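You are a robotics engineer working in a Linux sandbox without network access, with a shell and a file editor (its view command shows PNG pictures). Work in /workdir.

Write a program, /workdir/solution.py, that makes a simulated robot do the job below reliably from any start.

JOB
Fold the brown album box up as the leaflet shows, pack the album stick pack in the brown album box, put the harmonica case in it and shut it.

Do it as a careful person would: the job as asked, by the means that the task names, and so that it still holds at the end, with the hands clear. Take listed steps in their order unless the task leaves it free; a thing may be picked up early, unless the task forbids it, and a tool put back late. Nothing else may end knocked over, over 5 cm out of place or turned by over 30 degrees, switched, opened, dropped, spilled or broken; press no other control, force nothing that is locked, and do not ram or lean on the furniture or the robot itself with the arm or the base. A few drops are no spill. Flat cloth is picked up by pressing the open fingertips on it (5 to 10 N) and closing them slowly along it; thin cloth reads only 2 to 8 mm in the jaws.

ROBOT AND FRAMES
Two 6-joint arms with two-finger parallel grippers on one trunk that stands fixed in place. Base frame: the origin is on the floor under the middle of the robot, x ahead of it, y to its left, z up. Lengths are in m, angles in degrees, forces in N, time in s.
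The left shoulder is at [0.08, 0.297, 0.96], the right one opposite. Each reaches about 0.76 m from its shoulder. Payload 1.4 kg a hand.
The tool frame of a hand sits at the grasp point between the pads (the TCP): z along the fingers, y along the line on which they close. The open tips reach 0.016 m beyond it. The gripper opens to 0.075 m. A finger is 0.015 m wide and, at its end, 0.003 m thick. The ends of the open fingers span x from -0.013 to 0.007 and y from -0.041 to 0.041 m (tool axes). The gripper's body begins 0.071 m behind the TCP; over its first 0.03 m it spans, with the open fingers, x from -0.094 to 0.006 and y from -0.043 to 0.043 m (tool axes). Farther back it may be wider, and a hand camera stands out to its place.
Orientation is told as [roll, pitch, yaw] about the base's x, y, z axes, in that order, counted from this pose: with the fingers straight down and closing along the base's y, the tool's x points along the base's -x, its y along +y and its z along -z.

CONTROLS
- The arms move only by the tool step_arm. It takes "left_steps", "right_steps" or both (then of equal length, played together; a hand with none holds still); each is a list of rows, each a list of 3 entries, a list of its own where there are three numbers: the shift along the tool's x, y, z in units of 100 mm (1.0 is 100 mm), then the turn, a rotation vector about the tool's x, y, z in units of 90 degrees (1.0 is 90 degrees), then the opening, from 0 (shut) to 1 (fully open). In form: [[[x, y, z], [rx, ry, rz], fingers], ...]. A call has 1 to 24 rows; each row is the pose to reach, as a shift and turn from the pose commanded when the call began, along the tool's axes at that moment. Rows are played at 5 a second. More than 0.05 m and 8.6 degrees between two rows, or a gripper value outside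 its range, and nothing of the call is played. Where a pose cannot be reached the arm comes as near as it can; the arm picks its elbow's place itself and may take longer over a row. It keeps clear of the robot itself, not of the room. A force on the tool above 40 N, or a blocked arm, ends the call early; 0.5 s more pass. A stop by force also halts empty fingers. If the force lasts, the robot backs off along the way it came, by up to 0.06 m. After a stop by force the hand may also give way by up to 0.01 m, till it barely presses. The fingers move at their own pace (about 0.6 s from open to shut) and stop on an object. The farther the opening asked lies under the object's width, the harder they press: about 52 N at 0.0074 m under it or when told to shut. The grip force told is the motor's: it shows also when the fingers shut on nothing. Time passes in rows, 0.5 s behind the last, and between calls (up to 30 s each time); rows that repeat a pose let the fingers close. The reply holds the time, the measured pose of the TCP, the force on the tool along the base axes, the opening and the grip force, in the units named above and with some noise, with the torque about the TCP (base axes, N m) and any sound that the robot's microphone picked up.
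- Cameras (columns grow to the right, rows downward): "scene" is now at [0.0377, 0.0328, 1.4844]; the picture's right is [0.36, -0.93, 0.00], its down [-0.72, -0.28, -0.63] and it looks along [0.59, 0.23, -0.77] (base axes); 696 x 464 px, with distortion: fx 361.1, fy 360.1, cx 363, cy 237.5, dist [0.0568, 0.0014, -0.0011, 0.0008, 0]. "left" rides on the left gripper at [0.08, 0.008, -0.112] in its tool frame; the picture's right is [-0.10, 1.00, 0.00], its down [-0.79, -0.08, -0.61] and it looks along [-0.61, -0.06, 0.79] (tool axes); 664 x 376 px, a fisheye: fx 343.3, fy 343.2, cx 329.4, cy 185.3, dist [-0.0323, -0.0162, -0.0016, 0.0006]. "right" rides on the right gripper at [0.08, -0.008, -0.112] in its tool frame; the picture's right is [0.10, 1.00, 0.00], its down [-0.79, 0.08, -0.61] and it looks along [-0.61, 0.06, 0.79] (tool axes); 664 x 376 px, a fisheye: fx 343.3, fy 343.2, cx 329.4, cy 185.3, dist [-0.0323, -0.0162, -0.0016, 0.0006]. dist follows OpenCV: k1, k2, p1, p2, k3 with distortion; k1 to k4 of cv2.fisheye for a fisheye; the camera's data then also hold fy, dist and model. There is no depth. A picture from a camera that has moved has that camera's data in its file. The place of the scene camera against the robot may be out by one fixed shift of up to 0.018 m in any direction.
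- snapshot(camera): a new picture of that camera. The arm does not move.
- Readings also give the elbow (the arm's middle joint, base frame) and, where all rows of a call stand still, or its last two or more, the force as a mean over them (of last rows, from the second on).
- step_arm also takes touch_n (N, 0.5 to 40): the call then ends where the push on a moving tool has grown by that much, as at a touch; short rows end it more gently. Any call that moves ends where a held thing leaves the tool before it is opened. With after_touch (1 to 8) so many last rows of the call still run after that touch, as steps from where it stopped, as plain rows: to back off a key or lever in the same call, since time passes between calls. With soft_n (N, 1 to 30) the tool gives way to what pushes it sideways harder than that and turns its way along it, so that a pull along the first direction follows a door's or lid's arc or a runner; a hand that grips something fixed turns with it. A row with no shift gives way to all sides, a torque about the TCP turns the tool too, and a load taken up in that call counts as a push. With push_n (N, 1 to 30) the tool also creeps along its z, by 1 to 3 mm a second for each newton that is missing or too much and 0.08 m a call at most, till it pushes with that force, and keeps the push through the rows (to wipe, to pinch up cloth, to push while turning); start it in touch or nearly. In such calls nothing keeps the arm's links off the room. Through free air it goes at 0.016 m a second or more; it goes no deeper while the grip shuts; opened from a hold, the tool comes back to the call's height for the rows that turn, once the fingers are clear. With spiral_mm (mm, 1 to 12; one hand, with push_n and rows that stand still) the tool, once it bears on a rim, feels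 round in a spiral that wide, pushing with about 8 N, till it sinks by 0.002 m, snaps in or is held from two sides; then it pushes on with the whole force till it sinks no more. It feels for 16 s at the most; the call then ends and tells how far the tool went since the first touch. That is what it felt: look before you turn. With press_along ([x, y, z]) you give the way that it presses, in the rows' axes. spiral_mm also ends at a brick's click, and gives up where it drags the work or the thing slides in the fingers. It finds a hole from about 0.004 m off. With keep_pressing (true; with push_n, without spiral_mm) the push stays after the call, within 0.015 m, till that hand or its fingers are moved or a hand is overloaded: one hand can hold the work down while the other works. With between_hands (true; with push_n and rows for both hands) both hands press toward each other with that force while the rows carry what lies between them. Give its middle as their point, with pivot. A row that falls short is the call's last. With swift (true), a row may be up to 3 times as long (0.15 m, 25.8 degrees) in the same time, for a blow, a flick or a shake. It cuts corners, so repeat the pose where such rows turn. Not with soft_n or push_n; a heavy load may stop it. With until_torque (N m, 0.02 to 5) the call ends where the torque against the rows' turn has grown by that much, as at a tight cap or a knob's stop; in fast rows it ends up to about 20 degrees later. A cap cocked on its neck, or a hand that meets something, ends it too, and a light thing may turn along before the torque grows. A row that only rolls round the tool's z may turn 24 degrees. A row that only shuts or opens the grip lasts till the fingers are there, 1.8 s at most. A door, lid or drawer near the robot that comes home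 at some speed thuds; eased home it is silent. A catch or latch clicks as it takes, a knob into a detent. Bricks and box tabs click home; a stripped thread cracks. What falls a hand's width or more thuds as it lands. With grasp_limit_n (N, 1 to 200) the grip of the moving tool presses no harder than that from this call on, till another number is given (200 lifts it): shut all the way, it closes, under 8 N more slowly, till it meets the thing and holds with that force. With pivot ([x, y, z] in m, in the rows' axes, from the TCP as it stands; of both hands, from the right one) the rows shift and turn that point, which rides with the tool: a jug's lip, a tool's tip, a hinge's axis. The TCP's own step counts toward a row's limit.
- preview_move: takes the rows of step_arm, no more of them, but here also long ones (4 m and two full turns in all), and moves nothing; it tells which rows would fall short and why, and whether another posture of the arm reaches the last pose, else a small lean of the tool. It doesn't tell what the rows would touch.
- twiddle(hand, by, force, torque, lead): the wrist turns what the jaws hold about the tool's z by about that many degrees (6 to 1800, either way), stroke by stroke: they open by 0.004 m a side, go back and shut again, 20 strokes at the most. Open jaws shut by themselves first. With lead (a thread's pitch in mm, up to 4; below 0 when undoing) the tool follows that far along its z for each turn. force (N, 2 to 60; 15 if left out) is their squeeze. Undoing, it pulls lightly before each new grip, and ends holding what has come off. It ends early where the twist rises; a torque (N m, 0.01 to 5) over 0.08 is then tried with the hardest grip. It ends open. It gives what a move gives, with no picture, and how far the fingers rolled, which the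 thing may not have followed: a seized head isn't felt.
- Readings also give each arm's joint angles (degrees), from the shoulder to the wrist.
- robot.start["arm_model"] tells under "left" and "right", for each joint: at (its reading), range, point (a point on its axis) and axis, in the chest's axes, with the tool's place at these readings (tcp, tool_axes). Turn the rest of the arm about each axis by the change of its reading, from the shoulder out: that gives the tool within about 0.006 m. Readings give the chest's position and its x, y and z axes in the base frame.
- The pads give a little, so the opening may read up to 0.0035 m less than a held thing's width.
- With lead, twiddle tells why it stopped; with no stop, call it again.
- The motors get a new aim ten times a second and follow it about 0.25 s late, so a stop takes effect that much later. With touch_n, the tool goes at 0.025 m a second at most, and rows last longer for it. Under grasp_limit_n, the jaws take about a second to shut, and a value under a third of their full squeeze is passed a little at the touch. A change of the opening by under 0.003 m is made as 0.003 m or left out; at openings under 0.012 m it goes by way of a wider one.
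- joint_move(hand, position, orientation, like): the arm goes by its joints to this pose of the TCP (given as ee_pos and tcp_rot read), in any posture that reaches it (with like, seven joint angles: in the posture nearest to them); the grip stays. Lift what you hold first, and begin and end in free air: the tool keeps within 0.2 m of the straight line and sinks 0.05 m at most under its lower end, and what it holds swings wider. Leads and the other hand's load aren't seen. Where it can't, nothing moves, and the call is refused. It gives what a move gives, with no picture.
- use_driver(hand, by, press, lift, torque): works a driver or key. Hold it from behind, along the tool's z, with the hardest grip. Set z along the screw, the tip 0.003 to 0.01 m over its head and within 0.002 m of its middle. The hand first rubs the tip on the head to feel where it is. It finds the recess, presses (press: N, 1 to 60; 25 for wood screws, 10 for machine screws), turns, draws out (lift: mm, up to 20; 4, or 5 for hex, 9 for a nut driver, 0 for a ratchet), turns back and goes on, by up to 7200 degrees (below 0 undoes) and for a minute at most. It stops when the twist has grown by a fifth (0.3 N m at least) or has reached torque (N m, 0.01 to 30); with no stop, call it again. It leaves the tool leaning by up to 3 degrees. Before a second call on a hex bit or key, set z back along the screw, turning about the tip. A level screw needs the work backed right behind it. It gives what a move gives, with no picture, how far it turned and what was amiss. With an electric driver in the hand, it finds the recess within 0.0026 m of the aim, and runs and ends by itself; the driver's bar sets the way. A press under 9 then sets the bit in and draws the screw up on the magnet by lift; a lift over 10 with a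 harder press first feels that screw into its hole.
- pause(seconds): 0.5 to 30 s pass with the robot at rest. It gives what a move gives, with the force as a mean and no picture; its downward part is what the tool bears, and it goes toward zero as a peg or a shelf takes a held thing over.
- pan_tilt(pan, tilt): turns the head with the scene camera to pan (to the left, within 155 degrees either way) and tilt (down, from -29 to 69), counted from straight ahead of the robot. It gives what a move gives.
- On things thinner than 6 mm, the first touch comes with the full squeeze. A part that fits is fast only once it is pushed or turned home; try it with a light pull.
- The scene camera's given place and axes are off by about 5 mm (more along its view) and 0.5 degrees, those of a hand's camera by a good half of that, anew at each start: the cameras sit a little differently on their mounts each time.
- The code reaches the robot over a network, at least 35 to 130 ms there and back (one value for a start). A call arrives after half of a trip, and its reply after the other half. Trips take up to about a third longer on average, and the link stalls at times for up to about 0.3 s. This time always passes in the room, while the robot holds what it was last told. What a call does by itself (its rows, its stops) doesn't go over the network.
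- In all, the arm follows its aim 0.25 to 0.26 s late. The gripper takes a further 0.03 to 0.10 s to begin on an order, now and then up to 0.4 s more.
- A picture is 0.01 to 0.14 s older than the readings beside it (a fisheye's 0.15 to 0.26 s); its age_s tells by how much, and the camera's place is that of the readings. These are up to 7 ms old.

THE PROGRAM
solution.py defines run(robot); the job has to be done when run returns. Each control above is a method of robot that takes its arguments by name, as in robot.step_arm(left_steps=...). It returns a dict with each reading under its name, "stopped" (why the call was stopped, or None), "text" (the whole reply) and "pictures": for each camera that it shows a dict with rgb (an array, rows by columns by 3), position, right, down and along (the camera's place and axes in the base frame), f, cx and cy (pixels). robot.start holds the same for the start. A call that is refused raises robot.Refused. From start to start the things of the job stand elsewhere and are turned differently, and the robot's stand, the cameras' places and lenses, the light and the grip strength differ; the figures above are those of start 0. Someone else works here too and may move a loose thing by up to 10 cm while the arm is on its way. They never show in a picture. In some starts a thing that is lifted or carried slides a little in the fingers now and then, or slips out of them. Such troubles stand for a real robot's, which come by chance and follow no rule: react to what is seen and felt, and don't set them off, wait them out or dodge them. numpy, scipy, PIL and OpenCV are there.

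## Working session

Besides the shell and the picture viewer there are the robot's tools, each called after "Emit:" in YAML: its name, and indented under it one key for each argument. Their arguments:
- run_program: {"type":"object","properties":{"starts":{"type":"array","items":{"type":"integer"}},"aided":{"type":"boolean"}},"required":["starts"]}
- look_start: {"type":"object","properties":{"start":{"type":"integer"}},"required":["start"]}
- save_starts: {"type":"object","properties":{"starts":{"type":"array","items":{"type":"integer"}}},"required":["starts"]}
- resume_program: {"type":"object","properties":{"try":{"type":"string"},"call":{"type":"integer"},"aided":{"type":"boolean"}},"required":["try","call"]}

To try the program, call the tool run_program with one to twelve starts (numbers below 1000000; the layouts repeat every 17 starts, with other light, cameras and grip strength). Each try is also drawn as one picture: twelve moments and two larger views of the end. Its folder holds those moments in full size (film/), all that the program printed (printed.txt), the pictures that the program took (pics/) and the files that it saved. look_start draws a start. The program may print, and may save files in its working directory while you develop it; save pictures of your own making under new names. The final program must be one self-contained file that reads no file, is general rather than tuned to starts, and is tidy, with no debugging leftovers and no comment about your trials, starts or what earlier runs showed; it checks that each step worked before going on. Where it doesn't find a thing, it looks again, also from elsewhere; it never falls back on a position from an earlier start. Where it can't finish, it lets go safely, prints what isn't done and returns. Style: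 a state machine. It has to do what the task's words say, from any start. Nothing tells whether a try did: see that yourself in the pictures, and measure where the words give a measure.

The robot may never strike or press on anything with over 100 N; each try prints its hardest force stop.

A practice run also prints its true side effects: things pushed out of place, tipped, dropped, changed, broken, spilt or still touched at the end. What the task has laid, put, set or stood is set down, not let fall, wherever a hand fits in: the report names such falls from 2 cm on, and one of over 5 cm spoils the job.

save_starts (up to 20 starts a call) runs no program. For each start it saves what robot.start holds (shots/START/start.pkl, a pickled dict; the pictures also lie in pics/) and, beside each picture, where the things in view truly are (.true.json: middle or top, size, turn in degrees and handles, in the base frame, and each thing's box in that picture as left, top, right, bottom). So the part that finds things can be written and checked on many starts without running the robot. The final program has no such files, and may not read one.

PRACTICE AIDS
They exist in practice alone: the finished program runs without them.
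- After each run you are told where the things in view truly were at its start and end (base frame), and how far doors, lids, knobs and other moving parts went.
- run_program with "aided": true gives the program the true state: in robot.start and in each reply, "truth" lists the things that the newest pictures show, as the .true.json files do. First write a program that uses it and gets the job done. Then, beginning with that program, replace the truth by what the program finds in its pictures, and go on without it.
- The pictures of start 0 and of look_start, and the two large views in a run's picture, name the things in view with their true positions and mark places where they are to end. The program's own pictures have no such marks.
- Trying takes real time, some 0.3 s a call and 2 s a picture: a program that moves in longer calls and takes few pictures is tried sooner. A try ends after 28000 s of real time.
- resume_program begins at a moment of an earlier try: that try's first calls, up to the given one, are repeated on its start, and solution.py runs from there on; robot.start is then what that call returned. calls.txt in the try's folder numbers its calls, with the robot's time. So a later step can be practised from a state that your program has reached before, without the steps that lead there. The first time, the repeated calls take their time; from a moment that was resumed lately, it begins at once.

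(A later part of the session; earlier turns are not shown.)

```bash
cd /workdir/dev; ls; wc -l src/*.py *.py; cat mk.sh; cat src/10_geom.py src/20_card.py
```

```text
base0.py
base1.py
cal1.py
cal2.py
cal3.py
dbg.py
e1.py
e2.py
e3.py
e4.py
e5.py
e6.py
embed.py
f1.py
f1t.py
fing.py
geo.py
lay.py
lib.py
maps.py
mk.sh
mock.py
mont.py
pinch.py
r1.py
r2.py
scans
src
st.py
t.py
tools.py
vis.py
xp.py
   147 src/10_geom.py
   116 src/20_card.py
   264 src/30_est.py
   156 src/40_arm.py
    51 base0.py
   115 base1.py
    17 cal1.py
    36 cal2.py
    36 cal3.py
    30 dbg.py
    32 e1.py
    28 e2.py
    51 e3.py
    51 e4.py
     7 e5.py
    21 e6.py
     3 embed.py
   168 f1.py
    65 f1t.py
    44 fing.py
    16 geo.py
    22 lay.py
   713 lib.py
    12 maps.py
    46 mock.py
    21 mont.py
    17 pinch.py
     8 r1.py
    10 r2.py
     1 st.py
    22 t.py
    34 tools.py
   114 vis.py
    41 xp.py
  2515 total
#!/bin/bash
# mk.sh [extra files]: library + dbg + extras -> solution.py and dev/lib.py
cd /workdir/dev; cat src/[1-7]*.py dbg.py > lib.py; cat lib.py "$@" > ../solution.py; python3 -m py_compile ../solution.py; rm -rf ../__pycache__
import cv2
import numpy as np
from scipy import ndimage

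# Lengths in the base frame are metres, those on the card are millimetres, angles are degrees.
TABLE = 0.74
EX, EY, EZ = np.eye(3)
RAD = np.pi / 180


# ---------------------------------------------------------------- rotations and cameras

def unit(v):
    v = np.asarray(v, float)
    return v / (np.linalg.norm(v, axis=-1, keepdims=True) + 1e-12)


def rot(vector):
    """Rotation matrix of a rotation vector in degrees."""
    return cv2.Rodrigues(np.asarray(vector, float) * RAD)[0]


def rotvec(R):
    """Rotation vector, in degrees, of a rotation matrix."""
    v = np.array([R[2, 1] - R[1, 2], R[0, 2] - R[2, 0], R[1, 0] - R[0, 1]]) / 2
    sine, cosine = np.linalg.norm(v), (np.trace(R) - 1) / 2
    if cosine < -0.99:
        return cv2.Rodrigues(R)[0].ravel() / RAD
    return v * (np.arctan2(sine, cosine) / (sine + 1e-12) / RAD)


def sin(a):
    return np.sin(a * RAD)


def cos(a):
    return np.cos(a * RAD)


def wrap(a, period=360):
    return (a + period / 2) % period - period / 2


DOWN = np.diag([-1.0, 1.0, -1.0])


def from_rpy(rpy):
    return rot(EZ * rpy[2]) @ rot(EY * rpy[1]) @ rot(EX * rpy[0]) @ DOWN


def to_rpy(R):
    M = R @ DOWN
    return np.array([np.arctan2(M[2, 1], M[2, 2]), -np.arcsin(M[2, 0]), np.arctan2(M[1, 0], M[0, 0])]) / RAD


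class Camera:
    """A lens at a place; the rows of `axes` are the picture's right, down and along."""

    def __init__(self, picture, place, axes, lens=(0, 0, 0)):
        self.place, self.axes = place, axes
        self.size = picture["rgb"].shape[1::-1]
        self.focal = np.array([picture["f"], picture["fy"]]) * (1 + lens[0] / 100)
        self.middle = np.array([picture["cx"] + lens[1], picture["cy"] + lens[2]])
        self.dist = np.array(picture["dist"], float)
        self.fisheye = picture["model"] == "fisheye"

    def project(self, points):
        q = (points - self.place) @ self.axes.T
        d = self.dist
        if self.fisheye:
            r = np.hypot(q[..., 0], q[..., 1]) + 1e-12
            t = np.arctan2(r, q[..., 2])
            s = np.minimum(t * t, 2.5)
            flat = q[..., :2] * (t * (1 + s * (d[0] + s * (d[1] + s * (d[2] + s * d[3])))) / r)[..., None]
        else:
            depth = np.maximum(q[..., 2], 1e-3)
            x, y = np.clip(q[..., 0] / depth, -3, 3), np.clip(q[..., 1] / depth, -3, 3)
            s = x * x + y * y
            k = 1 + s * (d[0] + s * (d[1] + s * d[4]))
            flat = np.stack([x * k + 2 * d[2] * x * y + d[3] * (s + 2 * x * x),
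                             y * k + d[2] * (s + 2 * y * y) + 2 * d[3] * x * y], -1)
        return flat * self.focal + self.middle

    def inside(self, pixels, border=4):
        return ((pixels > border) & (pixels < np.array(self.size) - 1 - border)).all(-1)


def sample(image, pixels):
    return ndimage.map_coordinates(image, [pixels[..., 1], pixels[..., 0]], order=1, mode="nearest")


# ---------------------------------------------------------------- the arms' geometry

ROOT = {"left": np.array([0.06, 0.3, 0.96]), "right": np.array([0.06, -0.3, 0.96])}
UPPER, FORE, FORE_BEND = 0.264, np.hypot(0.245, 0.06), np.arctan2(0.06, 0.245) / RAD
JOINT_LOW = np.array([-148, -88, 2, -88, 2, -118.0])
JOINT_HIGH = np.array([148, 118, 175, 88, 178, 118.0])
STIFFNESS = np.array([80, 80, 80, 10, 10, 10.0]) * RAD      # N m a degree
TIP_Z, TIP_THICK, FULL_OPEN = 0.016, 0.003, 0.075
TIP = np.array([0, 0, TIP_Z])
ROLL_TO_TOOL = np.array([[0, 0, 1], [0, 1, 0], [-1, 0, 0.0]])


def forward(hand, q):
    """Place and axes of the tool, and a point on and the direction of each joint's axis."""
    points, axes = np.empty((6, 3)), np.empty((6, 3))
    p, R = ROOT[hand], np.eye(3)
    links = ((0, 0, 0), (0.02, 0, 0), (0, 0, UPPER), (0.245, 0, 0.06), (0.074, 0, 0), (0, 0, 0))
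    turns = ((EZ, q[0]), (EY, q[1]), (EY, q[2] - 90), (EY, q[3]), (-EZ, q[4] - 90), (EX, q[5]))
    for i, (link, (axis, angle)) in enumerate(zip(links, turns)):
        p = p + R @ link
        R = R @ rot(axis * angle)
        points[i], axes[i] = p, R @ axis
    return p + R @ (0.1663, 0, -0.044), R @ ROLL_TO_TOOL, points, axes


def inverse(hand, p, R):
    """Joint angles for a tool pose, and by how many mm the arm is short of being stretched out."""
    along = R[:, 2]
    wrist = p - 0.1663 * along - 0.044 * R[:, 0] - ROOT[hand]
    q1 = np.arctan2(wrist[1], wrist[0])
    out, side = np.array([np.cos(q1), np.sin(q1), 0]), np.array([-np.sin(q1), np.cos(q1), 0])
    dip = np.arctan2(-along[2], along @ out)
    u, w = wrist @ out - 0.074 * np.cos(dip) - 0.02, wrist[2] + 0.074 * np.sin(dip)
    span = np.hypot(u, w)
    bend = np.arccos(np.clip((span ** 2 - UPPER ** 2 - FORE ** 2) / (2 * UPPER * FORE), -1, 1))
    q2 = (np.arctan2(u, w) - np.arctan2(FORE * np.sin(bend), UPPER + FORE * np.cos(bend))) / RAD
    q3 = bend / RAD + FORE_BEND
    x0 = -np.sin(dip) * out - np.cos(dip) * EZ
    roll = np.arctan2(R[:, 1] @ -x0, R[:, 0] @ x0) / RAD
    q = [q1 / RAD, q2, q3, dip / RAD - (q2 + q3 - 90), 90 - np.arcsin(np.clip(along @ side, -1, 1)) / RAD, roll]
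    return np.array(q), (UPPER + FORE - span) * 1000


def joint_room(hand, p, R):
    """How far a pose is from the arm's limits (degrees or mm, whichever is less)."""
    q, slack = inverse(hand, p, R)
    return min((q - JOINT_LOW).min(), (JOINT_HIGH - q).min(), slack)


def gravity_torque(hand, q):
    p, R, points, axes = forward(hand, q)
    middles = np.array([(points[1] + points[2]) / 2, (points[2] + points[3]) / 2, points[4],
                        points[5] + axes[5] * 0.04, p + R @ (-0.04, 0, -0.1)])
    masses = np.triu(np.tile([1.2, 1.0, 0.45, 0.4, 0.7], (6, 1)), -1)
    arms = masses @ middles - masses.sum(1)[:, None] * points
    return 9.81 * (arms[:, 0] * axes[:, 1] - arms[:, 1] * axes[:, 0])


# ---------------------------------------------------------------- the card

THICK = 3.0
HALF_X, HALF_Y, WALL = 96.6, 81.7, 49.0
SIDES = (("L", -1), ("R", 1))


def cut_pattern():
    """Each panel's parent, a point of its crease, its way out from there and its outline, flat, in mm."""
    def band(x0, y0, x1, y1):
        return [(-x0, y0), (x0, y0), (x1, y1), (-x1, y1)]

    panels = {
        "base": (None, None, None, band(HALF_X, -HALF_Y, HALF_X, HALF_Y)),
        "front": ("base", (0, -HALF_Y), (0, -1), band(98, -HALF_Y, 98, -132)),
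        "top": ("front", (0, -130.6), (0, -1), band(95, -130.6, 95, -137.1)),
        "inner": ("top", (0, -137.1), (0, -1), band(93.9, -137.1, 91.5, -186.1)),
        "back": ("base", (0, HALF_Y), (0, 1), band(HALF_X, HALF_Y, HALF_X, 131.8)),
        "lid": ("back", (0, 130.6), (0, 1), band(93.8, 130.6, 93.8, 285)),
        "flap": ("lid", (0, 283.7), (0, 1), band(88.7, 283.7, 76.5, 327)),
    }
    halves = {
        "tab": ("inner", (0, -186.1), (0, -1), [(37, -186.1), (72, -186.1), (72, -189), (37, -189)]),
        "side": ("base", (HALF_X, 0), (1, 0), [(HALF_X, -78.3), (145.8, -78.3), (145.8, 78.3), (HALF_X, 78.3)]),
        "front ear": ("side", (121, -78.3), (0, -1),
                      [(99, -78.3), (144.2, -78.3), (144.2, -118.5), (134, -139.2), (99, -139.2)]),
        "back ear": ("side", (121, 78.3), (0, 1), [(99, 78.3), (144.2, 78.3), (144.2, 115), (134.4, 135), (99, 135)]),
        "wing": ("lid", (92, 207), (1, 0), [(92, 136.3), (102, 139.4), (111.6, 146.3), (122.8, 160.6),
                                            (134.2, 182), (134.2, 262), (92, 278.9)]),
    }
    for tag, s in SIDES:
        for name, (parent, crease, out, outline) in halves.items():
            panels[f"{name} {tag}"] = (f"side {tag}" if parent == "side" else parent, (s * crease[0], crease[1]),
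                                       (s * out[0], out[1]), [(s * x, y) for x, y in outline])
    return panels


PANELS = cut_pattern()
NAMES = list(PANELS)
CREASES = [name for name in NAMES[1:] if not name.startswith("tab")]


class Card:
    """The blank as hinged slabs, with sample points along their edges."""

    def __init__(self, step=4.0):
        self.planes, rows = [], []
        for i, name in enumerate(NAMES):
            outline = np.array(PANELS[name][3], float)
            planes = [(0, 0, 1, THICK), (0, 0, -1, 0)]
            for a, b in zip(outline, np.roll(outline, -1, 0)):
                t = unit(b - a)
                m = np.array([t[1], -t[0]])
                m *= np.sign(m @ (a - outline.mean(0)))
                planes.append((*m, 0, m @ a))
                count = max(1, int(np.linalg.norm(b - a) / step))
                for k in range(count):
                    p = a + (b - a) * (k + 0.5) / count
                    rows += [(i, *p, z, *t, 0, *m, 0, 0, 0, up) for z, up in ((0, -1), (THICK, 1))]
            self.planes.append(np.array(planes, float))
        rows = np.array(rows)
        self.panel = rows[:, 0].astype(int)
        self.point, self.tangent, self.outward, self.normal = np.split(rows[:, 1:], 4, axis=1)
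        self.point = self.point / 1000

    @staticmethod
    def frames(pose, angles):
        """Rotation and offset of each panel, from the flat pattern into the base frame."""
        placed = {"base": (rot(EZ * pose[2]), np.array([pose[0] / 1000, pose[1] / 1000, TABLE]))}
        for name in NAMES[1:]:
            parent, crease, out, _ = PANELS[name]
            R, o = placed[parent]
            turn = rot(np.array([out[1], -out[0], 0]) * angles.get(name, 0.0))
            h = np.array([*crease, THICK / 2]) / 1000
            placed[name] = (R @ turn, o + R @ (h - turn @ h))
        return np.array([placed[n][0] for n in NAMES]), np.array([placed[n][1] for n in NAMES])

    def points(self, frames, which):
        i = self.panel[which]
        return np.einsum("nij,nj->ni", frames[0][i], self.point[which]) + frames[1][i]

    def cast(self, frames, origin, rays):
        """The panel that each ray meets first (-1 for none) and how far away."""
        nearest, who = np.full(len(rays), 9.0), np.full(len(rays), -1)
        for i, planes in enumerate(self.planes):
            slope = rays @ frames[0][i] @ planes[:, :3].T
            gap = planes[:, 3] / 1000 - planes[:, :3] @ ((origin - frames[1][i]) @ frames[0][i])
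            t = gap / np.where(abs(slope) < 1e-9, 1e-9, slope)
            enter, leave = np.where(slope < 0, t, -9).max(1), np.where(slope >= 0, t, 9).min(1)
            hit = (enter < leave) & (enter > 0) & (enter < nearest)
            nearest[hit], who[hit] = enter[hit], i
        return who, nearest

    def contours(self, frames, camera, among=None):
        """Visible contour samples: their numbers, pixels, outward normals and whether no card lies beyond."""
        which = np.arange(len(self.panel)) if among is None else np.flatnonzero(among)
        R, world = frames[0][self.panel[which]], self.points(frames, which)
        t, m, n = (np.einsum("nij,nj->ni", R, v[which]) for v in (self.tangent, self.outward, self.normal))
        view, pixels = world - camera.place, camera.project(world)
        keep = (((view * m).sum(1) < 0) != ((view * n).sum(1) < 0)) & camera.inside(pixels)
        keep &= view @ camera.axes[2] > 0.03
        which, world, view, pixels, t, away = (a[keep] for a in (which, world, view, pixels, t, m + n))
        out = unit(np.cross(t, view))
        out *= np.sign((out * away).sum(1))[:, None]
        far = np.linalg.norm(view, axis=1)
        probes = np.vstack([view - out * 0.0004, view + out * 0.0012, view + out * far[:, None] * 0.012])
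        who, depth = (a.reshape(3, -1) for a in self.cast(frames, camera.place, unit(probes)))
        normals = unit((camera.project(world + t * 0.001) - pixels)[:, ::-1] * (1, -1))
        normals *= np.sign((normals * (camera.project(world + out * 0.001) - pixels)).sum(1))[:, None]
        keep = (who[0] == self.panel[which]) & (abs(depth[0] - far) < 0.012) & (depth[1:] > far + 0.008).all(0)
        return which[keep], pixels[keep], normals[keep], (who[1:] < 0).all(0)[keep]


CARD = Card()
```

```bash
cd /workdir/dev; cat src/30_est.py
```

```text
# ---------------------------------------------------------------- pictures

def finger_outline(sign):
    """Points and directions along the contour of a fully open fingertip, in the tool frame."""
    corners = np.array([(-23.8, 37.8, -6), (-6, 37.8, 16), (5.4, 37.8, 16), (5.4, 40.7, 16), (5.4, 44.7, -6)])
    corners = corners * (1, sign, 1) / 1000
    shares = (np.linspace(0, 0.85, 9), np.linspace(0.2, 0.8, 7), np.linspace(0.4, 0.6, 3), np.linspace(0.12, 1, 12))
    steps = np.diff(corners, axis=0)
    return (np.vstack([c + np.outer(k, d) for c, d, k in zip(corners, steps, shares)]),
            np.vstack([np.tile(d, (len(k), 1)) for d, k in zip(steps, shares)]))


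def paint_hull(mask, camera, corners):
    i, j = np.triu_indices(len(corners), 1)
    k = np.linspace(0, 1, 6)[:, None, None]
    points = (corners[i] * k + corners[j] * (1 - k)).reshape(-1, 3)
    points = points[(points - camera.place) @ camera.axes[2] > 0.005]
    if len(points) > 2:
        cv2.fillConvexPoly(mask, cv2.convexHull(camera.project(points).astype(np.int32)), 1)


def hand_hulls(width):
    w = width / 2
    finger = np.array([(0.006, w, 0.017), (-0.008, w, 0.017), (0.006, w + 0.003, 0.017), (-0.008, w + 0.003, 0.017),
                       (0.006, w, -0.062), (-0.09, w, -0.062), (0.006, w + 0.019, -0.062), (-0.09, w + 0.01, -0.062)])
    reach = max(0.045, w + 0.02)
    body = np.array([(x, y, z) for x in (-0.094, 0.007) for y in (-reach, reach) for z in (-0.068, -0.1)])
    return [finger, finger * (1, -1, 1), body]


CUBE = np.array([(x, y, z) for x in (-1, 1) for y in (-1, 1) for z in (-1, 1)], float)
PLATFORM = (np.array([-0.3, -0.43, 0.80]), np.array([0.168, 0.43, 0.895]))


def step_along(image, blind, pixels, normals, reach, least):
    """For each pixel, how far along its normal the image falls most steeply, and whether it does at all."""
    k = np.arange(-reach - 2, reach + 2.01, 0.5)
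    grid = pixels[:, None] + normals[:, None] * k[None, :, None]
    aside = (normals[:, ::-1] * (1.5, -1.5))[:, None]
    profile = (sample(image, grid) + sample(image, grid + aside) + sample(image, grid - aside)) / 3
    fall = np.where(sample(blind, grid[:, 3:-3]) > 0, 0, profile[:, :-6] - profile[:, 6:])
    k = k[3:-3]
    best = np.clip(np.argmax(fall * (1 - 0.3 * (k / (reach + 1)) ** 2), 1), 1, len(k) - 2)
    a, b, c = (fall[np.arange(len(best)), best + i] for i in (-1, 0, 1))
    shift = k[best] + np.clip(0.25 * (a - c) / np.minimum(a - 2 * b + c, -1e-6), -0.5, 0.5)
    return shift, (b > least) & (a > 0) & (c > 0)


class View:
    """One picture with the arms' readings at that time."""

    def __init__(self, name, picture, arms):
        self.name, self.picture, self.arms = name, picture, arms
        self.rgb = cv2.GaussianBlur(picture["rgb"].astype(np.float32), (0, 0), 0.7)
        self.brown = (self.rgb[..., 0] - self.rgb[..., 2]) / (self.rgb.sum(2) + 25)
        self.blind = None


# ---------------------------------------------------------------- what is known of the arms, cameras and card

class Belief:
    """Kalman filter over the errors of arms and cameras, the card's place and its creases' angles."""

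    FLEX = np.array([0, 0.03, 0.02, 0.4, 0.9, 0.7])       # degrees a N m that the readings miss
    PLAY = np.array([0.2, 0.05, 0.02, 0.05, 0.05, 0.04])   # degrees that a link trails its motor
    ARM = ([(0, s) for s in (1, 1.5, 2, 3.5, 1.5, 3.5)]                              # joint zeros
           + [(0, 12), (0, 6), (0, 4), (0, 0.4), (-0.7, 0.6), (0, 0.3)]              # root
           + [(0, s) for s in (2.3, 2.3, 3.6, 0.3, 0.3, 0.3)]                        # camera mount
           + [(-0.4, 0.2), (0, 0.8), (-1.8, 0.9)])                                   # lens
    SCENE = [(0, s) for s in (12, 12, 14, 0.6, 0.6, 0.6, 0.5)]
    JITTER = (0.35, 0.35, 0.35, 0.1, 0.1, 0.1)

    def __init__(self, start):
        blocks = {"left": self.ARM, "right": self.ARM, "scene": self.SCENE, "box": [(0, 1)] * 3,
                  "creases": [(0, 0.05)] * len(CREASES), "jitter": [(0, s) for s in self.JITTER]}
        ends = np.cumsum([len(b) for b in blocks.values()])
        self.part = {name: np.arange(end - len(b), end) for (name, b), end in zip(blocks.items(), ends)}
        prior = np.array(sum(blocks.values(), []), float)
        self.x, self.cov = prior[:, 0].copy(), np.diag(prior[:, 1] ** 2)
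        self.mount = {}
        for hand in ROOT:
            picture, R = start["pictures"][hand], from_rpy(start[hand + "_tcp_rot"])
            axes = np.array([picture["right"], picture["down"], picture["along"]], float)
            self.mount[hand] = ((np.array(picture["position"]) - start[hand + "_ee_pos"]) @ R, axes @ R)

    # -- the card

    @property
    def box(self):
        return self.x[self.part["box"]]

    def angles(self, x=None):
        return dict(zip(CREASES, (self.x if x is None else x)[self.part["creases"]]))

    def frames(self, x=None):
        x = self.x if x is None else x
        return CARD.frames(x[self.part["box"]], self.angles(x))

    def slot(self, crease):
        return self.part["creases"][CREASES.index(crease)]

    def reset(self, index, value, spread):
        index = np.atleast_1d(index)
        self.x[index] = value
        self.cov[index, :] = self.cov[:, index] = 0
        self.cov[index, index] = np.square(spread)

    def loosen(self, index, spread):
        self.cov[index, index] += np.square(spread)

    # -- the arms

    def link_error(self, hand, q, lag, load, x=None):
        zeros = (self.x if x is None else x)[self.part[hand][:6]]
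        return zeros + self.FLEX * (gravity_torque(hand, q) + load) - self.PLAY * lag

    def root_error(self, hand, x=None):
        e = (self.x if x is None else x)[self.part[hand][6:12]]
        return e[:3] / 1000, rot(e[3:])

    def true_tool(self, hand, q, lag, load, x=None):
        p, R = forward(hand, q + self.link_error(hand, q, lag, load, x))[:2]
        shift, turn = self.root_error(hand, x)
        return ROOT[hand] + shift + turn @ (p - ROOT[hand]), turn @ R

    def link_angles(self, hand, p, R):
        """Angles of the links that put the tool truly at this pose, and the arm's slack."""
        shift, turn = self.root_error(hand)
        return inverse(hand, ROOT[hand] + (p - ROOT[hand] - shift) @ turn, turn.T @ R)

    # -- the cameras

    def camera(self, view, x=None):
        """The camera of a view and, for a hand's camera, the tool's pose."""
        x = self.x if x is None else x
        e, jitter, picture = x[self.part[view.name]], x[self.part["jitter"]], view.picture
        if view.name == "scene":
            axes = np.array([picture["right"], picture["down"], picture["along"]], float)
            place = np.array(picture["position"]) + (e[:3] + jitter[:3]) / 1000
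            return Camera(picture, place, rot(e[3:6] + jitter[3:] / 5) @ axes, (e[6], 0, 0)), None
        p, R = self.true_tool(view.name, *view.arms[view.name][:3], x)
        p, R = p + jitter[:3] / 1000, rot(jitter[3:]) @ R
        place, axes = self.mount[view.name]
        place = p + R @ (place + e[12:15] @ axes / 1000)
        return Camera(picture, place, rot(e[15:18]).T @ axes @ R.T, e[18:21]), (p, R)

    def admit(self, view):
        """Starts work on a new picture and marks the pixels that the robot covers."""
        self.reset(self.part["jitter"], 0, self.JITTER)
        camera, _ = self.camera(view)
        mask = np.zeros(view.brown.shape, np.uint8)
        for hand, (q, lag, load, width) in view.arms.items():
            p, R = self.true_tool(hand, q, lag, load)
            for hull in hand_hulls(width):
                paint_hull(mask, camera, hull @ R.T + p)
            joints = forward(hand, q)[2]
            limbs = [(joints[0] - EZ * 0.06, joints[1]), (joints[1], joints[2]), (joints[2], joints[3])]
            if hand != view.name:
                limbs += [(joints[3], joints[4]), (joints[4], p + R @ (-0.044, 0, -0.11))]
                paint_hull(mask, camera, np.vstack([CUBE * 0.025 + (0.08, 0, -0.12), (-0.04, 0, -0.14)]) @ R.T + p)
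            for a, b in limbs[:2 if hand == view.name else None]:
                paint_hull(mask, camera, np.vstack([a + CUBE * 0.036, b + CUBE * 0.036]))
        low, high = PLATFORM
        for y in np.linspace(low[1], high[1], 9)[:-1]:
            corners = [(x, y + dy, z) for x in (0.0, high[0]) for dy in (0, high[1] / 4) for z in (low[2], high[2])]
            paint_hull(mask, camera, np.array(corners))
        if camera.fisheye:
            rows, columns = np.indices(mask.shape)
            mask[np.hypot(columns - camera.middle[0], rows - camera.middle[1]) > 335] = 1
        view.blind = cv2.dilate(mask, np.ones((7, 7), np.uint8)).astype(np.float32)

    def solve(self, residual, used, start, scale):
        """Robust iterated update from the present belief; gives the new state and its covariance."""
        x = start.copy()
        for _ in range(3):
            r = residual(x)
            J = np.empty((len(r), len(used)))
            for k, i in enumerate(used):
                y = x.copy()
                y[i] += 0.01
                J[:, k] = (residual(y) - r) / 0.01
            weight = 1 / (1 + (r / scale) ** 2) / max(scale, 0.8) ** 2
            info = J.T @ (J * weight[:, None])
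            gain = self.cov[:, used] @ np.linalg.inv(np.eye(len(used)) + info @ self.cov[np.ix_(used, used)])
            x = self.x + gain @ (info @ (x - self.x)[used] - J.T @ (weight * r))
        cov = self.cov - gain @ info @ self.cov[used]
        return x, (cov + cov.T) / 2

    def fit_fingers(self, view):
        """Learns how a hand's camera is mounted from the open fingertips in its picture."""
        camera, (p, R) = self.camera(view)
        red = view.rgb[..., 0] / 200
        level = np.log(red + 0.05)
        shifts = np.stack(np.meshgrid(*[np.arange(-18, 19.0)] * 2), -1).reshape(-1, 1, 2)
        found = []
        for sign in (1, -1):
            points, along = finger_outline(sign)
            pixels = camera.project(points @ R.T + p)
            normals = unit((camera.project((points + along * 0.01) @ R.T + p) - pixels)[:, ::-1] * (1, -1))
            normals *= np.sign(((pixels - pixels.mean(0)) * normals).sum())
            rise = sample(level, pixels + shifts + normals * 2) - sample(level, pixels + shifts - normals * 2)
            score = np.minimum(rise, 0.6).mean(1)
            if score.max() < 0.45:
                return False
            pixels = pixels + shifts[score.argmax()]
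            shift, ok = step_along(red, np.zeros_like(red), pixels, -normals, 3, 0.06)
            found.append((points[ok], (pixels - normals * shift[:, None])[ok], normals[ok]))
        points, targets, normals = (np.vstack(a) for a in zip(*found))

        def residual(x):
            seen, (p, R) = self.camera(view, x)
            return ((seen.project(points @ R.T + p) - targets) * normals).sum(1)

        x = self.x
        for scale in (10, 2, 1):
            x, cov = self.solve(residual, self.part[view.name][12:], x, scale)
        if np.median(abs(residual(x))) > 0.5:
            return False
        self.x, self.cov = x, cov
        return True

    def unknowns(self, view):
        loose = [i for i in self.part["creases"] if self.cov[i, i] > 0.01]
        return np.concatenate([self.part[view.name], self.part["box"], self.part["jitter"], loose]).astype(int)

    def align(self, view, span):
        """Slides and turns the card's contour over the picture; gives pixel pairs for the best overlay."""
        camera, _ = self.camera(view)
        which, pixels, normals, free = CARD.contours(self.frames(), camera)
        which, pixels, normals = which[free], pixels[free], normals[free]
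        level = cv2.GaussianBlur(np.clip((view.brown - 0.09) / 0.05, -1, 1) * (1 - view.blind), (0, 0), 2.5)
        shifts = np.stack(np.meshgrid(*[np.arange(-span, span + 1, 4.0)] * 2), -1).reshape(-1, 1, 2)
        best = (-np.inf, None)
        for turn in np.arange(-6, 6.1, 2):
            turned = (pixels - camera.middle) @ rot(EZ * turn)[:2, :2] + camera.middle
            at, n = turned[::3] + shifts, normals[::3] * 5
            score = ((sample(level, at - n) - sample(level, at + n)) * camera.inside(at)).sum(1)
            if score.max() > best[0]:
                best = (score.max(), turned + shifts[score.argmax()])
        return which, best[1], normals

    def fit_card(self, view, reaches, span=0):
        """Fits the card's contour to a picture; gives the state, its covariance and the share that fits."""
        used, x, cov, share = self.unknowns(view), self.x, self.cov, 0.0

        def residual(x):
            return ((self.camera(view, x)[0].project(CARD.points(self.frames(x), which)) - targets) * normals).sum(1)

        if span:
            which, targets, normals = self.align(view, span)
            x, cov = self.solve(residual, used, x, 10)
        for reach in reaches:
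            which, pixels, normals, free = CARD.contours(self.frames(x), self.camera(view, x)[0])
            free &= sample(view.blind, pixels) == 0
            if free.sum() < 20:
                return self.x, self.cov, 0.0, 0
            which, pixels, normals = which[free], pixels[free], normals[free]
            shift, ok = step_along(view.brown, view.blind, pixels, normals, reach, 0.05)
            which, targets, normals = which[ok], (pixels + normals * shift[:, None])[ok], normals[ok]
            x, cov = self.solve(residual, used, x, 0.25 * reach)
            share = (abs(residual(x)) < 1.2).sum() / len(ok)
        return x, cov, share, len(ok)
```

```bash
cd /workdir/dev; cat src/40_arm.py dbg.py xp.py
```

```text
# ---------------------------------------------------------------- moving the arms

class Pose:
    """A point of the tool at a place, with the tool's axes, its opening and the push that it is to give."""

    def __init__(self, at, R, width, point=TIP, push=(0, 0, 0), twist=(0, 0, 0), aim=None):
        self.at, self.R, self.width, self.point = np.asarray(at, float), R, width, np.asarray(point, float)
        self.push, self.twist = np.asarray(push, float), np.asarray(twist, float)
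        self.aim = width if aim is None else aim        # the opening that is asked for

    @property
    def tcp(self):
        return self.at - self.R @ self.point

    def but(self, **changes):
        fields = dict(vars(self), aim=None) if "width" in changes else vars(self)
        return Pose(**{**fields, **changes})

    def towards(self, other, k):
        mixed = {name: value + (getattr(other, name) - value) * k for name, value in vars(self).items()}
        return Pose(**{**mixed, "R": self.R @ rot(rotvec(self.R.T @ other.R) * k)})


class Arm:
    """Turns true poses into commands that allow for the soft joints and their friction."""

    def __init__(self, hand, rig):
        self.hand, self.rig = hand, rig
        self.stiction = np.array([0.15, 0.3, 0.35, 0.45, 0.45, 0.3])
        self.command = self.read()
        self.opening = min(FULL_OPEN, self.width)
        self.drift = np.zeros(6)
        self.push, self.twist, self.load = np.zeros(3), np.zeros(3), np.zeros(6)

    def read(self):
        return np.array(self.rig.reply[self.hand + "_ee_pos"]), from_rpy(self.rig.reply[self.hand + "_tcp_rot"])

    @property
    def q(self):
        return inverse(self.hand, *self.read())[0]

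    @property
    def width(self):
        return self.rig.reply[self.hand + "_gripper_width"]

    def friction(self, q, load=0):
        return self.stiction + 0.07 * abs(gravity_torque(self.hand, q) + load) / STIFFNESS

    def strain(self):
        return inverse(self.hand, *self.command)[0] - self.q

    def state(self):
        q = self.q
        lag = np.clip((self.strain() + self.load / STIFFNESS) / self.friction(q, self.load), -1, 1)
        return q, lag, self.load, self.width

    def tool(self):
        return self.rig.belief.true_tool(self.hand, *self.state()[:3])

    def here(self, point=TIP):
        p, R = self.tool()
        return Pose(p + R @ point, R, self.width, point, self.push, self.twist, self.opening)

    def felt(self, point=TIP):
        """The push that the tool gives at this point, from how far the joints trail their commands."""
        q = self.q
        p, R, points, axes = forward(self.hand, q)
        friction = self.friction(q, self.load)
        lever = np.cross(axes, p + R @ point - points) / (STIFFNESS * friction)[:, None]
        return np.linalg.lstsq(lever, self.strain() / friction - self.drift, rcond=None)[0]

    def motor_angles(self, pose):
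        """The readings at which the tool truly has this pose, and the load on the joints there."""
        belief = self.rig.belief
        q = belief.link_angles(self.hand, pose.tcp, pose.R)[0]
        p, R, points, axes = forward(self.hand, q)
        load = -(np.cross(axes, p + R @ pose.point - points) @ pose.push + axes @ pose.twist)
        return q - belief.link_error(self.hand, q, 0, load), load

    def plan(self, way, speed, spin, start=None):
        """Commands, five a second, along straight lines through the poses of `way`."""
        last = start or self.here(way[0].point)
        before, rows, (p0, R0) = self.motor_angles(last)[0], [], self.command
        for goal in way:
            count = max(np.linalg.norm(goal.at - last.at) / speed, np.linalg.norm(rotvec(last.R.T @ goal.R)) / spin,
                        np.linalg.norm(goal.push - last.push) / 25, 0.01)
            count = int(np.ceil(count * 5))
            for k in range(1, count + 1):
                pose = last.towards(goal, k / count)
                q, self.load = self.motor_angles(pose)
                self.drift = np.clip(self.drift + (q - before) / 0.1, -1, 1)
                give = self.drift * (self.friction(q, self.load) + Belief.PLAY) - self.load / STIFFNESS
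                p, R = forward(self.hand, q + give)[:2]
                turn = rotvec(R0.T @ R)
                parts = int(max(np.linalg.norm(p - p0) / 0.047, np.linalg.norm(turn) / 8.3)) + 1
                rows += [(p0 + (p - p0) * j / parts, R0 @ rot(turn * j / parts), pose.aim) for j in range(1, parts + 1)]
                before, p0, R0 = q, p, R
            last = goal
        self.push, self.twist = last.push, last.twist
        return rows

    def glide(self, *way, speed=0.08, spin=35, dwell=0, start=None, **options):
        rows = self.plan(way, speed, spin, start)
        return self.rig.play({self: rows + rows[-1:] * dwell}, **options)

    def jump(self, pose):
        """A quick move by the joints, through free air."""
        before, q = self.q, self.motor_angles(pose)[0]
        self.drift = np.clip((q - before) / 0.5, -1, 1)
        p, R = forward(self.hand, q + self.drift * self.friction(q))[:2]
        self.rig.call("joint_move", hand=self.hand, position=p.tolist(), orientation=to_rpy(R).tolist())
        self.push, self.twist, self.load = np.zeros(3), np.zeros(3), np.zeros(6)
        self.command = self.read() if self.rig.reply["stopped"] else (p, R)
        if not self.rig.reply["stopped"]:
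            excess = np.clip(self.strain() * self.drift - self.friction(q), -0.3, 0.3)
            self.stiction = np.maximum(self.stiction + 0.15 * excess * (abs(q - before) > 3), 0.05)
        return not self.rig.reply["stopped"]


class Rig:
    """The robot with its latest readings."""

    def __init__(self, robot):
        self.robot, self.reply = robot, robot.start
        self.belief = Belief(robot.start)
        self.arms = {hand: Arm(hand, self) for hand in ROOT}

    def call(self, control, **arguments):
        self.reply = {**self.reply, **getattr(self.robot, control)(**arguments)}
        return self.reply

    def play(self, plans, **options):
        """Sends planned commands; tells whether all of them were played."""
        length = max(len(rows) for rows in plans.values())
        for first in range(0, length, 24):
            parts = {arm: (rows + rows[-1:] * length)[first:min(first + 24, length)] for arm, rows in plans.items()}
            steps = {}
            for arm, rows in parts.items():
                p0, R0 = arm.command
                steps[arm.hand + "_steps"] = [[((p - p0) @ R0 * 10).tolist(), (rotvec(R0.T @ R) / 90).tolist(),
                                               float(np.clip(aim / FULL_OPEN, 0, 1))] for p, R, aim in rows]
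            reply = self.call("step_arm", **steps, **options)
            cut_short = reply["stopped"] or "out of reach" in reply["text"]
            for arm, rows in parts.items():
                arm.command, arm.opening = (arm.read() if cut_short else rows[-1][:2]), rows[-1][2]
            if cut_short:
                return False
        return True

    def view(self, name):
        picture = self.call("snapshot", camera=name)["pictures"][name]
        view = View(name, picture, {hand: arm.state() for hand, arm in self.arms.items()})
        self.belief.admit(view)
        return view

# ---- development helpers
import json, pickle, os, time
np.set_printoptions(precision=1, suppress=True, linewidth=220)
LOG = open('log.txt', 'w') if os.path.exists('solution.py') and not os.path.exists('dev') else None
def P(*a): print(*a, file=LOG, flush=True)
TN = {'left side':'side L','right side':'side R','left front ear':'front ear L','right front ear':'front ear R','left back ear':'back ear L','right back ear':'back ear R','front wall':'front','wall top':'top','inner wall':'inner','back wall':'back','lid':'lid','lid flap':'flap','left lid wing':'wing L','right lid wing':'wing R'}
def things(tr):
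    if not tr: return {}
    tr = tr['things'] if isinstance(tr, dict) else tr
    return {t['name'].replace('brown album box', '').strip() or 'box': t for t in tr}
def short(n): return ''.join(w[0] for w in n.split()) if ' ' in n else n
def tstate(r):
    T = things(r.get('truth'))
    return ' '.join('%s=%.0f' % (short(TN[k]), t['now']) for k, t in sorted(T.items()) if 'now' in t and abs(t['now']) > 0.7) + (' box(%.0f,%.0f,%.0f,z%.0f,t%s)' % (T['box']['centre'][0]*1e3, T['box']['centre'][1]*1e3, T['box']['yaw'], T['box']['centre'][2]*1e3-741, T['box']['tilt']) if 'box' in T else '')
def bstate(b): return ' '.join('%s=%.0f' % (short(k), a) for k, a in b.angles().items() if abs(a) > 0.7) + ' box%s' % b.box
def overlay(b, view, sc=1, x=None):
    im = cv2.resize(view.picture['rgb'][:, :, ::-1], None, fx=sc, fy=sc, interpolation=cv2.INTER_CUBIC)
    sel, uv, nr, bg = CARD.contours(b.frames(x), b.camera(view, x)[0])
    m = cv2.resize(view.blind.astype(np.uint8), None, fx=sc, fy=sc); cv2.drawContours(im, cv2.findContours(m, cv2.RETR_LIST, cv2.CHAIN_APPROX_NONE)[0], -1, (255, 0, 0), 1)
    for p, k in zip(uv, bg): cv2.circle(im, tuple(np.round(((p+.5)*sc-.5)*16).astype(int)), 12, (0, 0, 255) if k else (0, 255, 0), -1, cv2.LINE_AA, 4)
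    return im if view.name == 'scene' else cv2.rotate(im, cv2.ROTATE_180)
_call = Rig.call
def _counted(self, control, **k):
    self.n = getattr(self, 'n', 0) + 1; r = _call(self, control, **k)
    if r['stopped']: P('  STOP', self.n, control, r['stopped'])
    for l in r['text'].split('\n'):
        if 'out of reach' in l or 'ound' in l or 'hear' in l: P('  TEXT', self.n, l[:200])
    return r
Rig.call = _counted

def ori(az, tilt=0, roll=0, side=0): return rot(EZ*az) @ rot(EX*side) @ rot(-EY*tilt) @ rot(EZ*roll) @ DOWN
def W(b, x, y, z):
    F = b.frames(); return F[1][0] + F[0][0] @ np.array([x, y, z]) / 1000
def inbox(b, p):
    F = b.frames(); return (p - F[1][0]) @ F[0][0] * 1000
SEEN = {}
def look(rig, name, save=False):
    b = rig.belief; v = rig.view(name); k = SEEN.get(name, 0); SEEN[name] = k + 1
    if name != 'scene' and not SEEN.get(name + 'f') and rig.arms[name].width > 0.074: SEEN[name + 'f'] = b.fit_fingers(v)
    x, cov, share, n = b.fit_card(v, (10, 6, 3, 3) if k == 0 else (8, 4, 3), 44 if k < 3 else 0)
    if share > 0.6: b.x, b.cov = x, cov
    else: P('  look', name, 'share %.2f' % share, n)
    if save: cv2.imwrite('v%03d_%s.png' % (rig.n, name), overlay(b, v))
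    return v
def park(rig, h):
    s = np.sign(ROOT[h][1]); rig.arms[h].jump(Pose(ROOT[h] + [0.16, 0.22 * s, 0.03], ori(50 * s), 0.075))
def setup(robot, hands=('left',)):
    rig = Rig(robot); b = rig.belief; T = things(robot.start['truth'])['box']
    b.reset(b.part['box'], [T['centre'][0] * 1e3, T['centre'][1] * 1e3, T['yaw']], [2, 2, 0.7])
    for h in ROOT: rig.arms[h].jump(rig.arms[h].here().but(at=rig.arms[h].here().at + EZ * 0.005))
    for h in hands:
        park(rig, 'left' if h == 'right' else 'right')
        for (x, y, z), tilt, roll, side in (((-10, 30, 150), 10, 0, 0), ((-30, -20, 110), 20, 70, 10), ((-20, 60, 120), 0, -70, -10), ((-10, -40, 90), 30, -20, 0)):
            t = W(b, x, y, z); t[0] = max(t[0], 0.33); v = t - ROOT[h]; az = np.arctan2(v[1], v[0]) / RAD
            rig.arms[h].jump(Pose(t, ori(az, tilt + (15 if h == 'right' else 0), roll, side), 0.075)); rig.call('pause', seconds=0.5); look(rig, h)
    return rig, b
PIV = {'lid flap': (0, 283.7), 'wall top': (0, -130.6), 'front wall': (0, -81.7), 'back wall': (0, 81.7), 'lid': (0, 130.6), 'left side': (-96.6, 0), 'right side': (96.6, 0)}
def truepose(T):
    ks = [k for k in PIV if k in T and abs(T[k]['pivot'][2] - 0.7415) < 0.0016]
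    A = np.array([(0, 0)] + [PIV[k] for k in ks]) @ [1, 1j]; Bq = np.array([T['box']['centre'][:2]] + [T[k]['pivot'][:2] for k in ks]) @ [1e3, 1e3j]
    z = ((Bq - Bq.mean()) * np.conj(A - A.mean())).sum() + 6000 * np.exp(1j * T['box']['yaw'] * RAD); z /= abs(z); c = Bq.mean() - z * A.mean()
    return np.array([c.real, c.imag, np.angle(z) / RAD])
def mirror(rig, box=False):
    """copy the true angles (and the box's place) into the belief"""
    b = rig.belief; T = things(rig.reply.get('truth'))
    for k, t in T.items():
        if 'now' in t: b.reset(b.slot(TN[k]), t['now'], 0.05 if abs(t['now']) < 0.3 else 0.5)
    if box and 'box' in T:
        if not hasattr(rig, 'off'): rig.off = b.box - truepose(T)
        b.reset(b.part['box'], truepose(T) + rig.off, [1, 1, 0.4])
```

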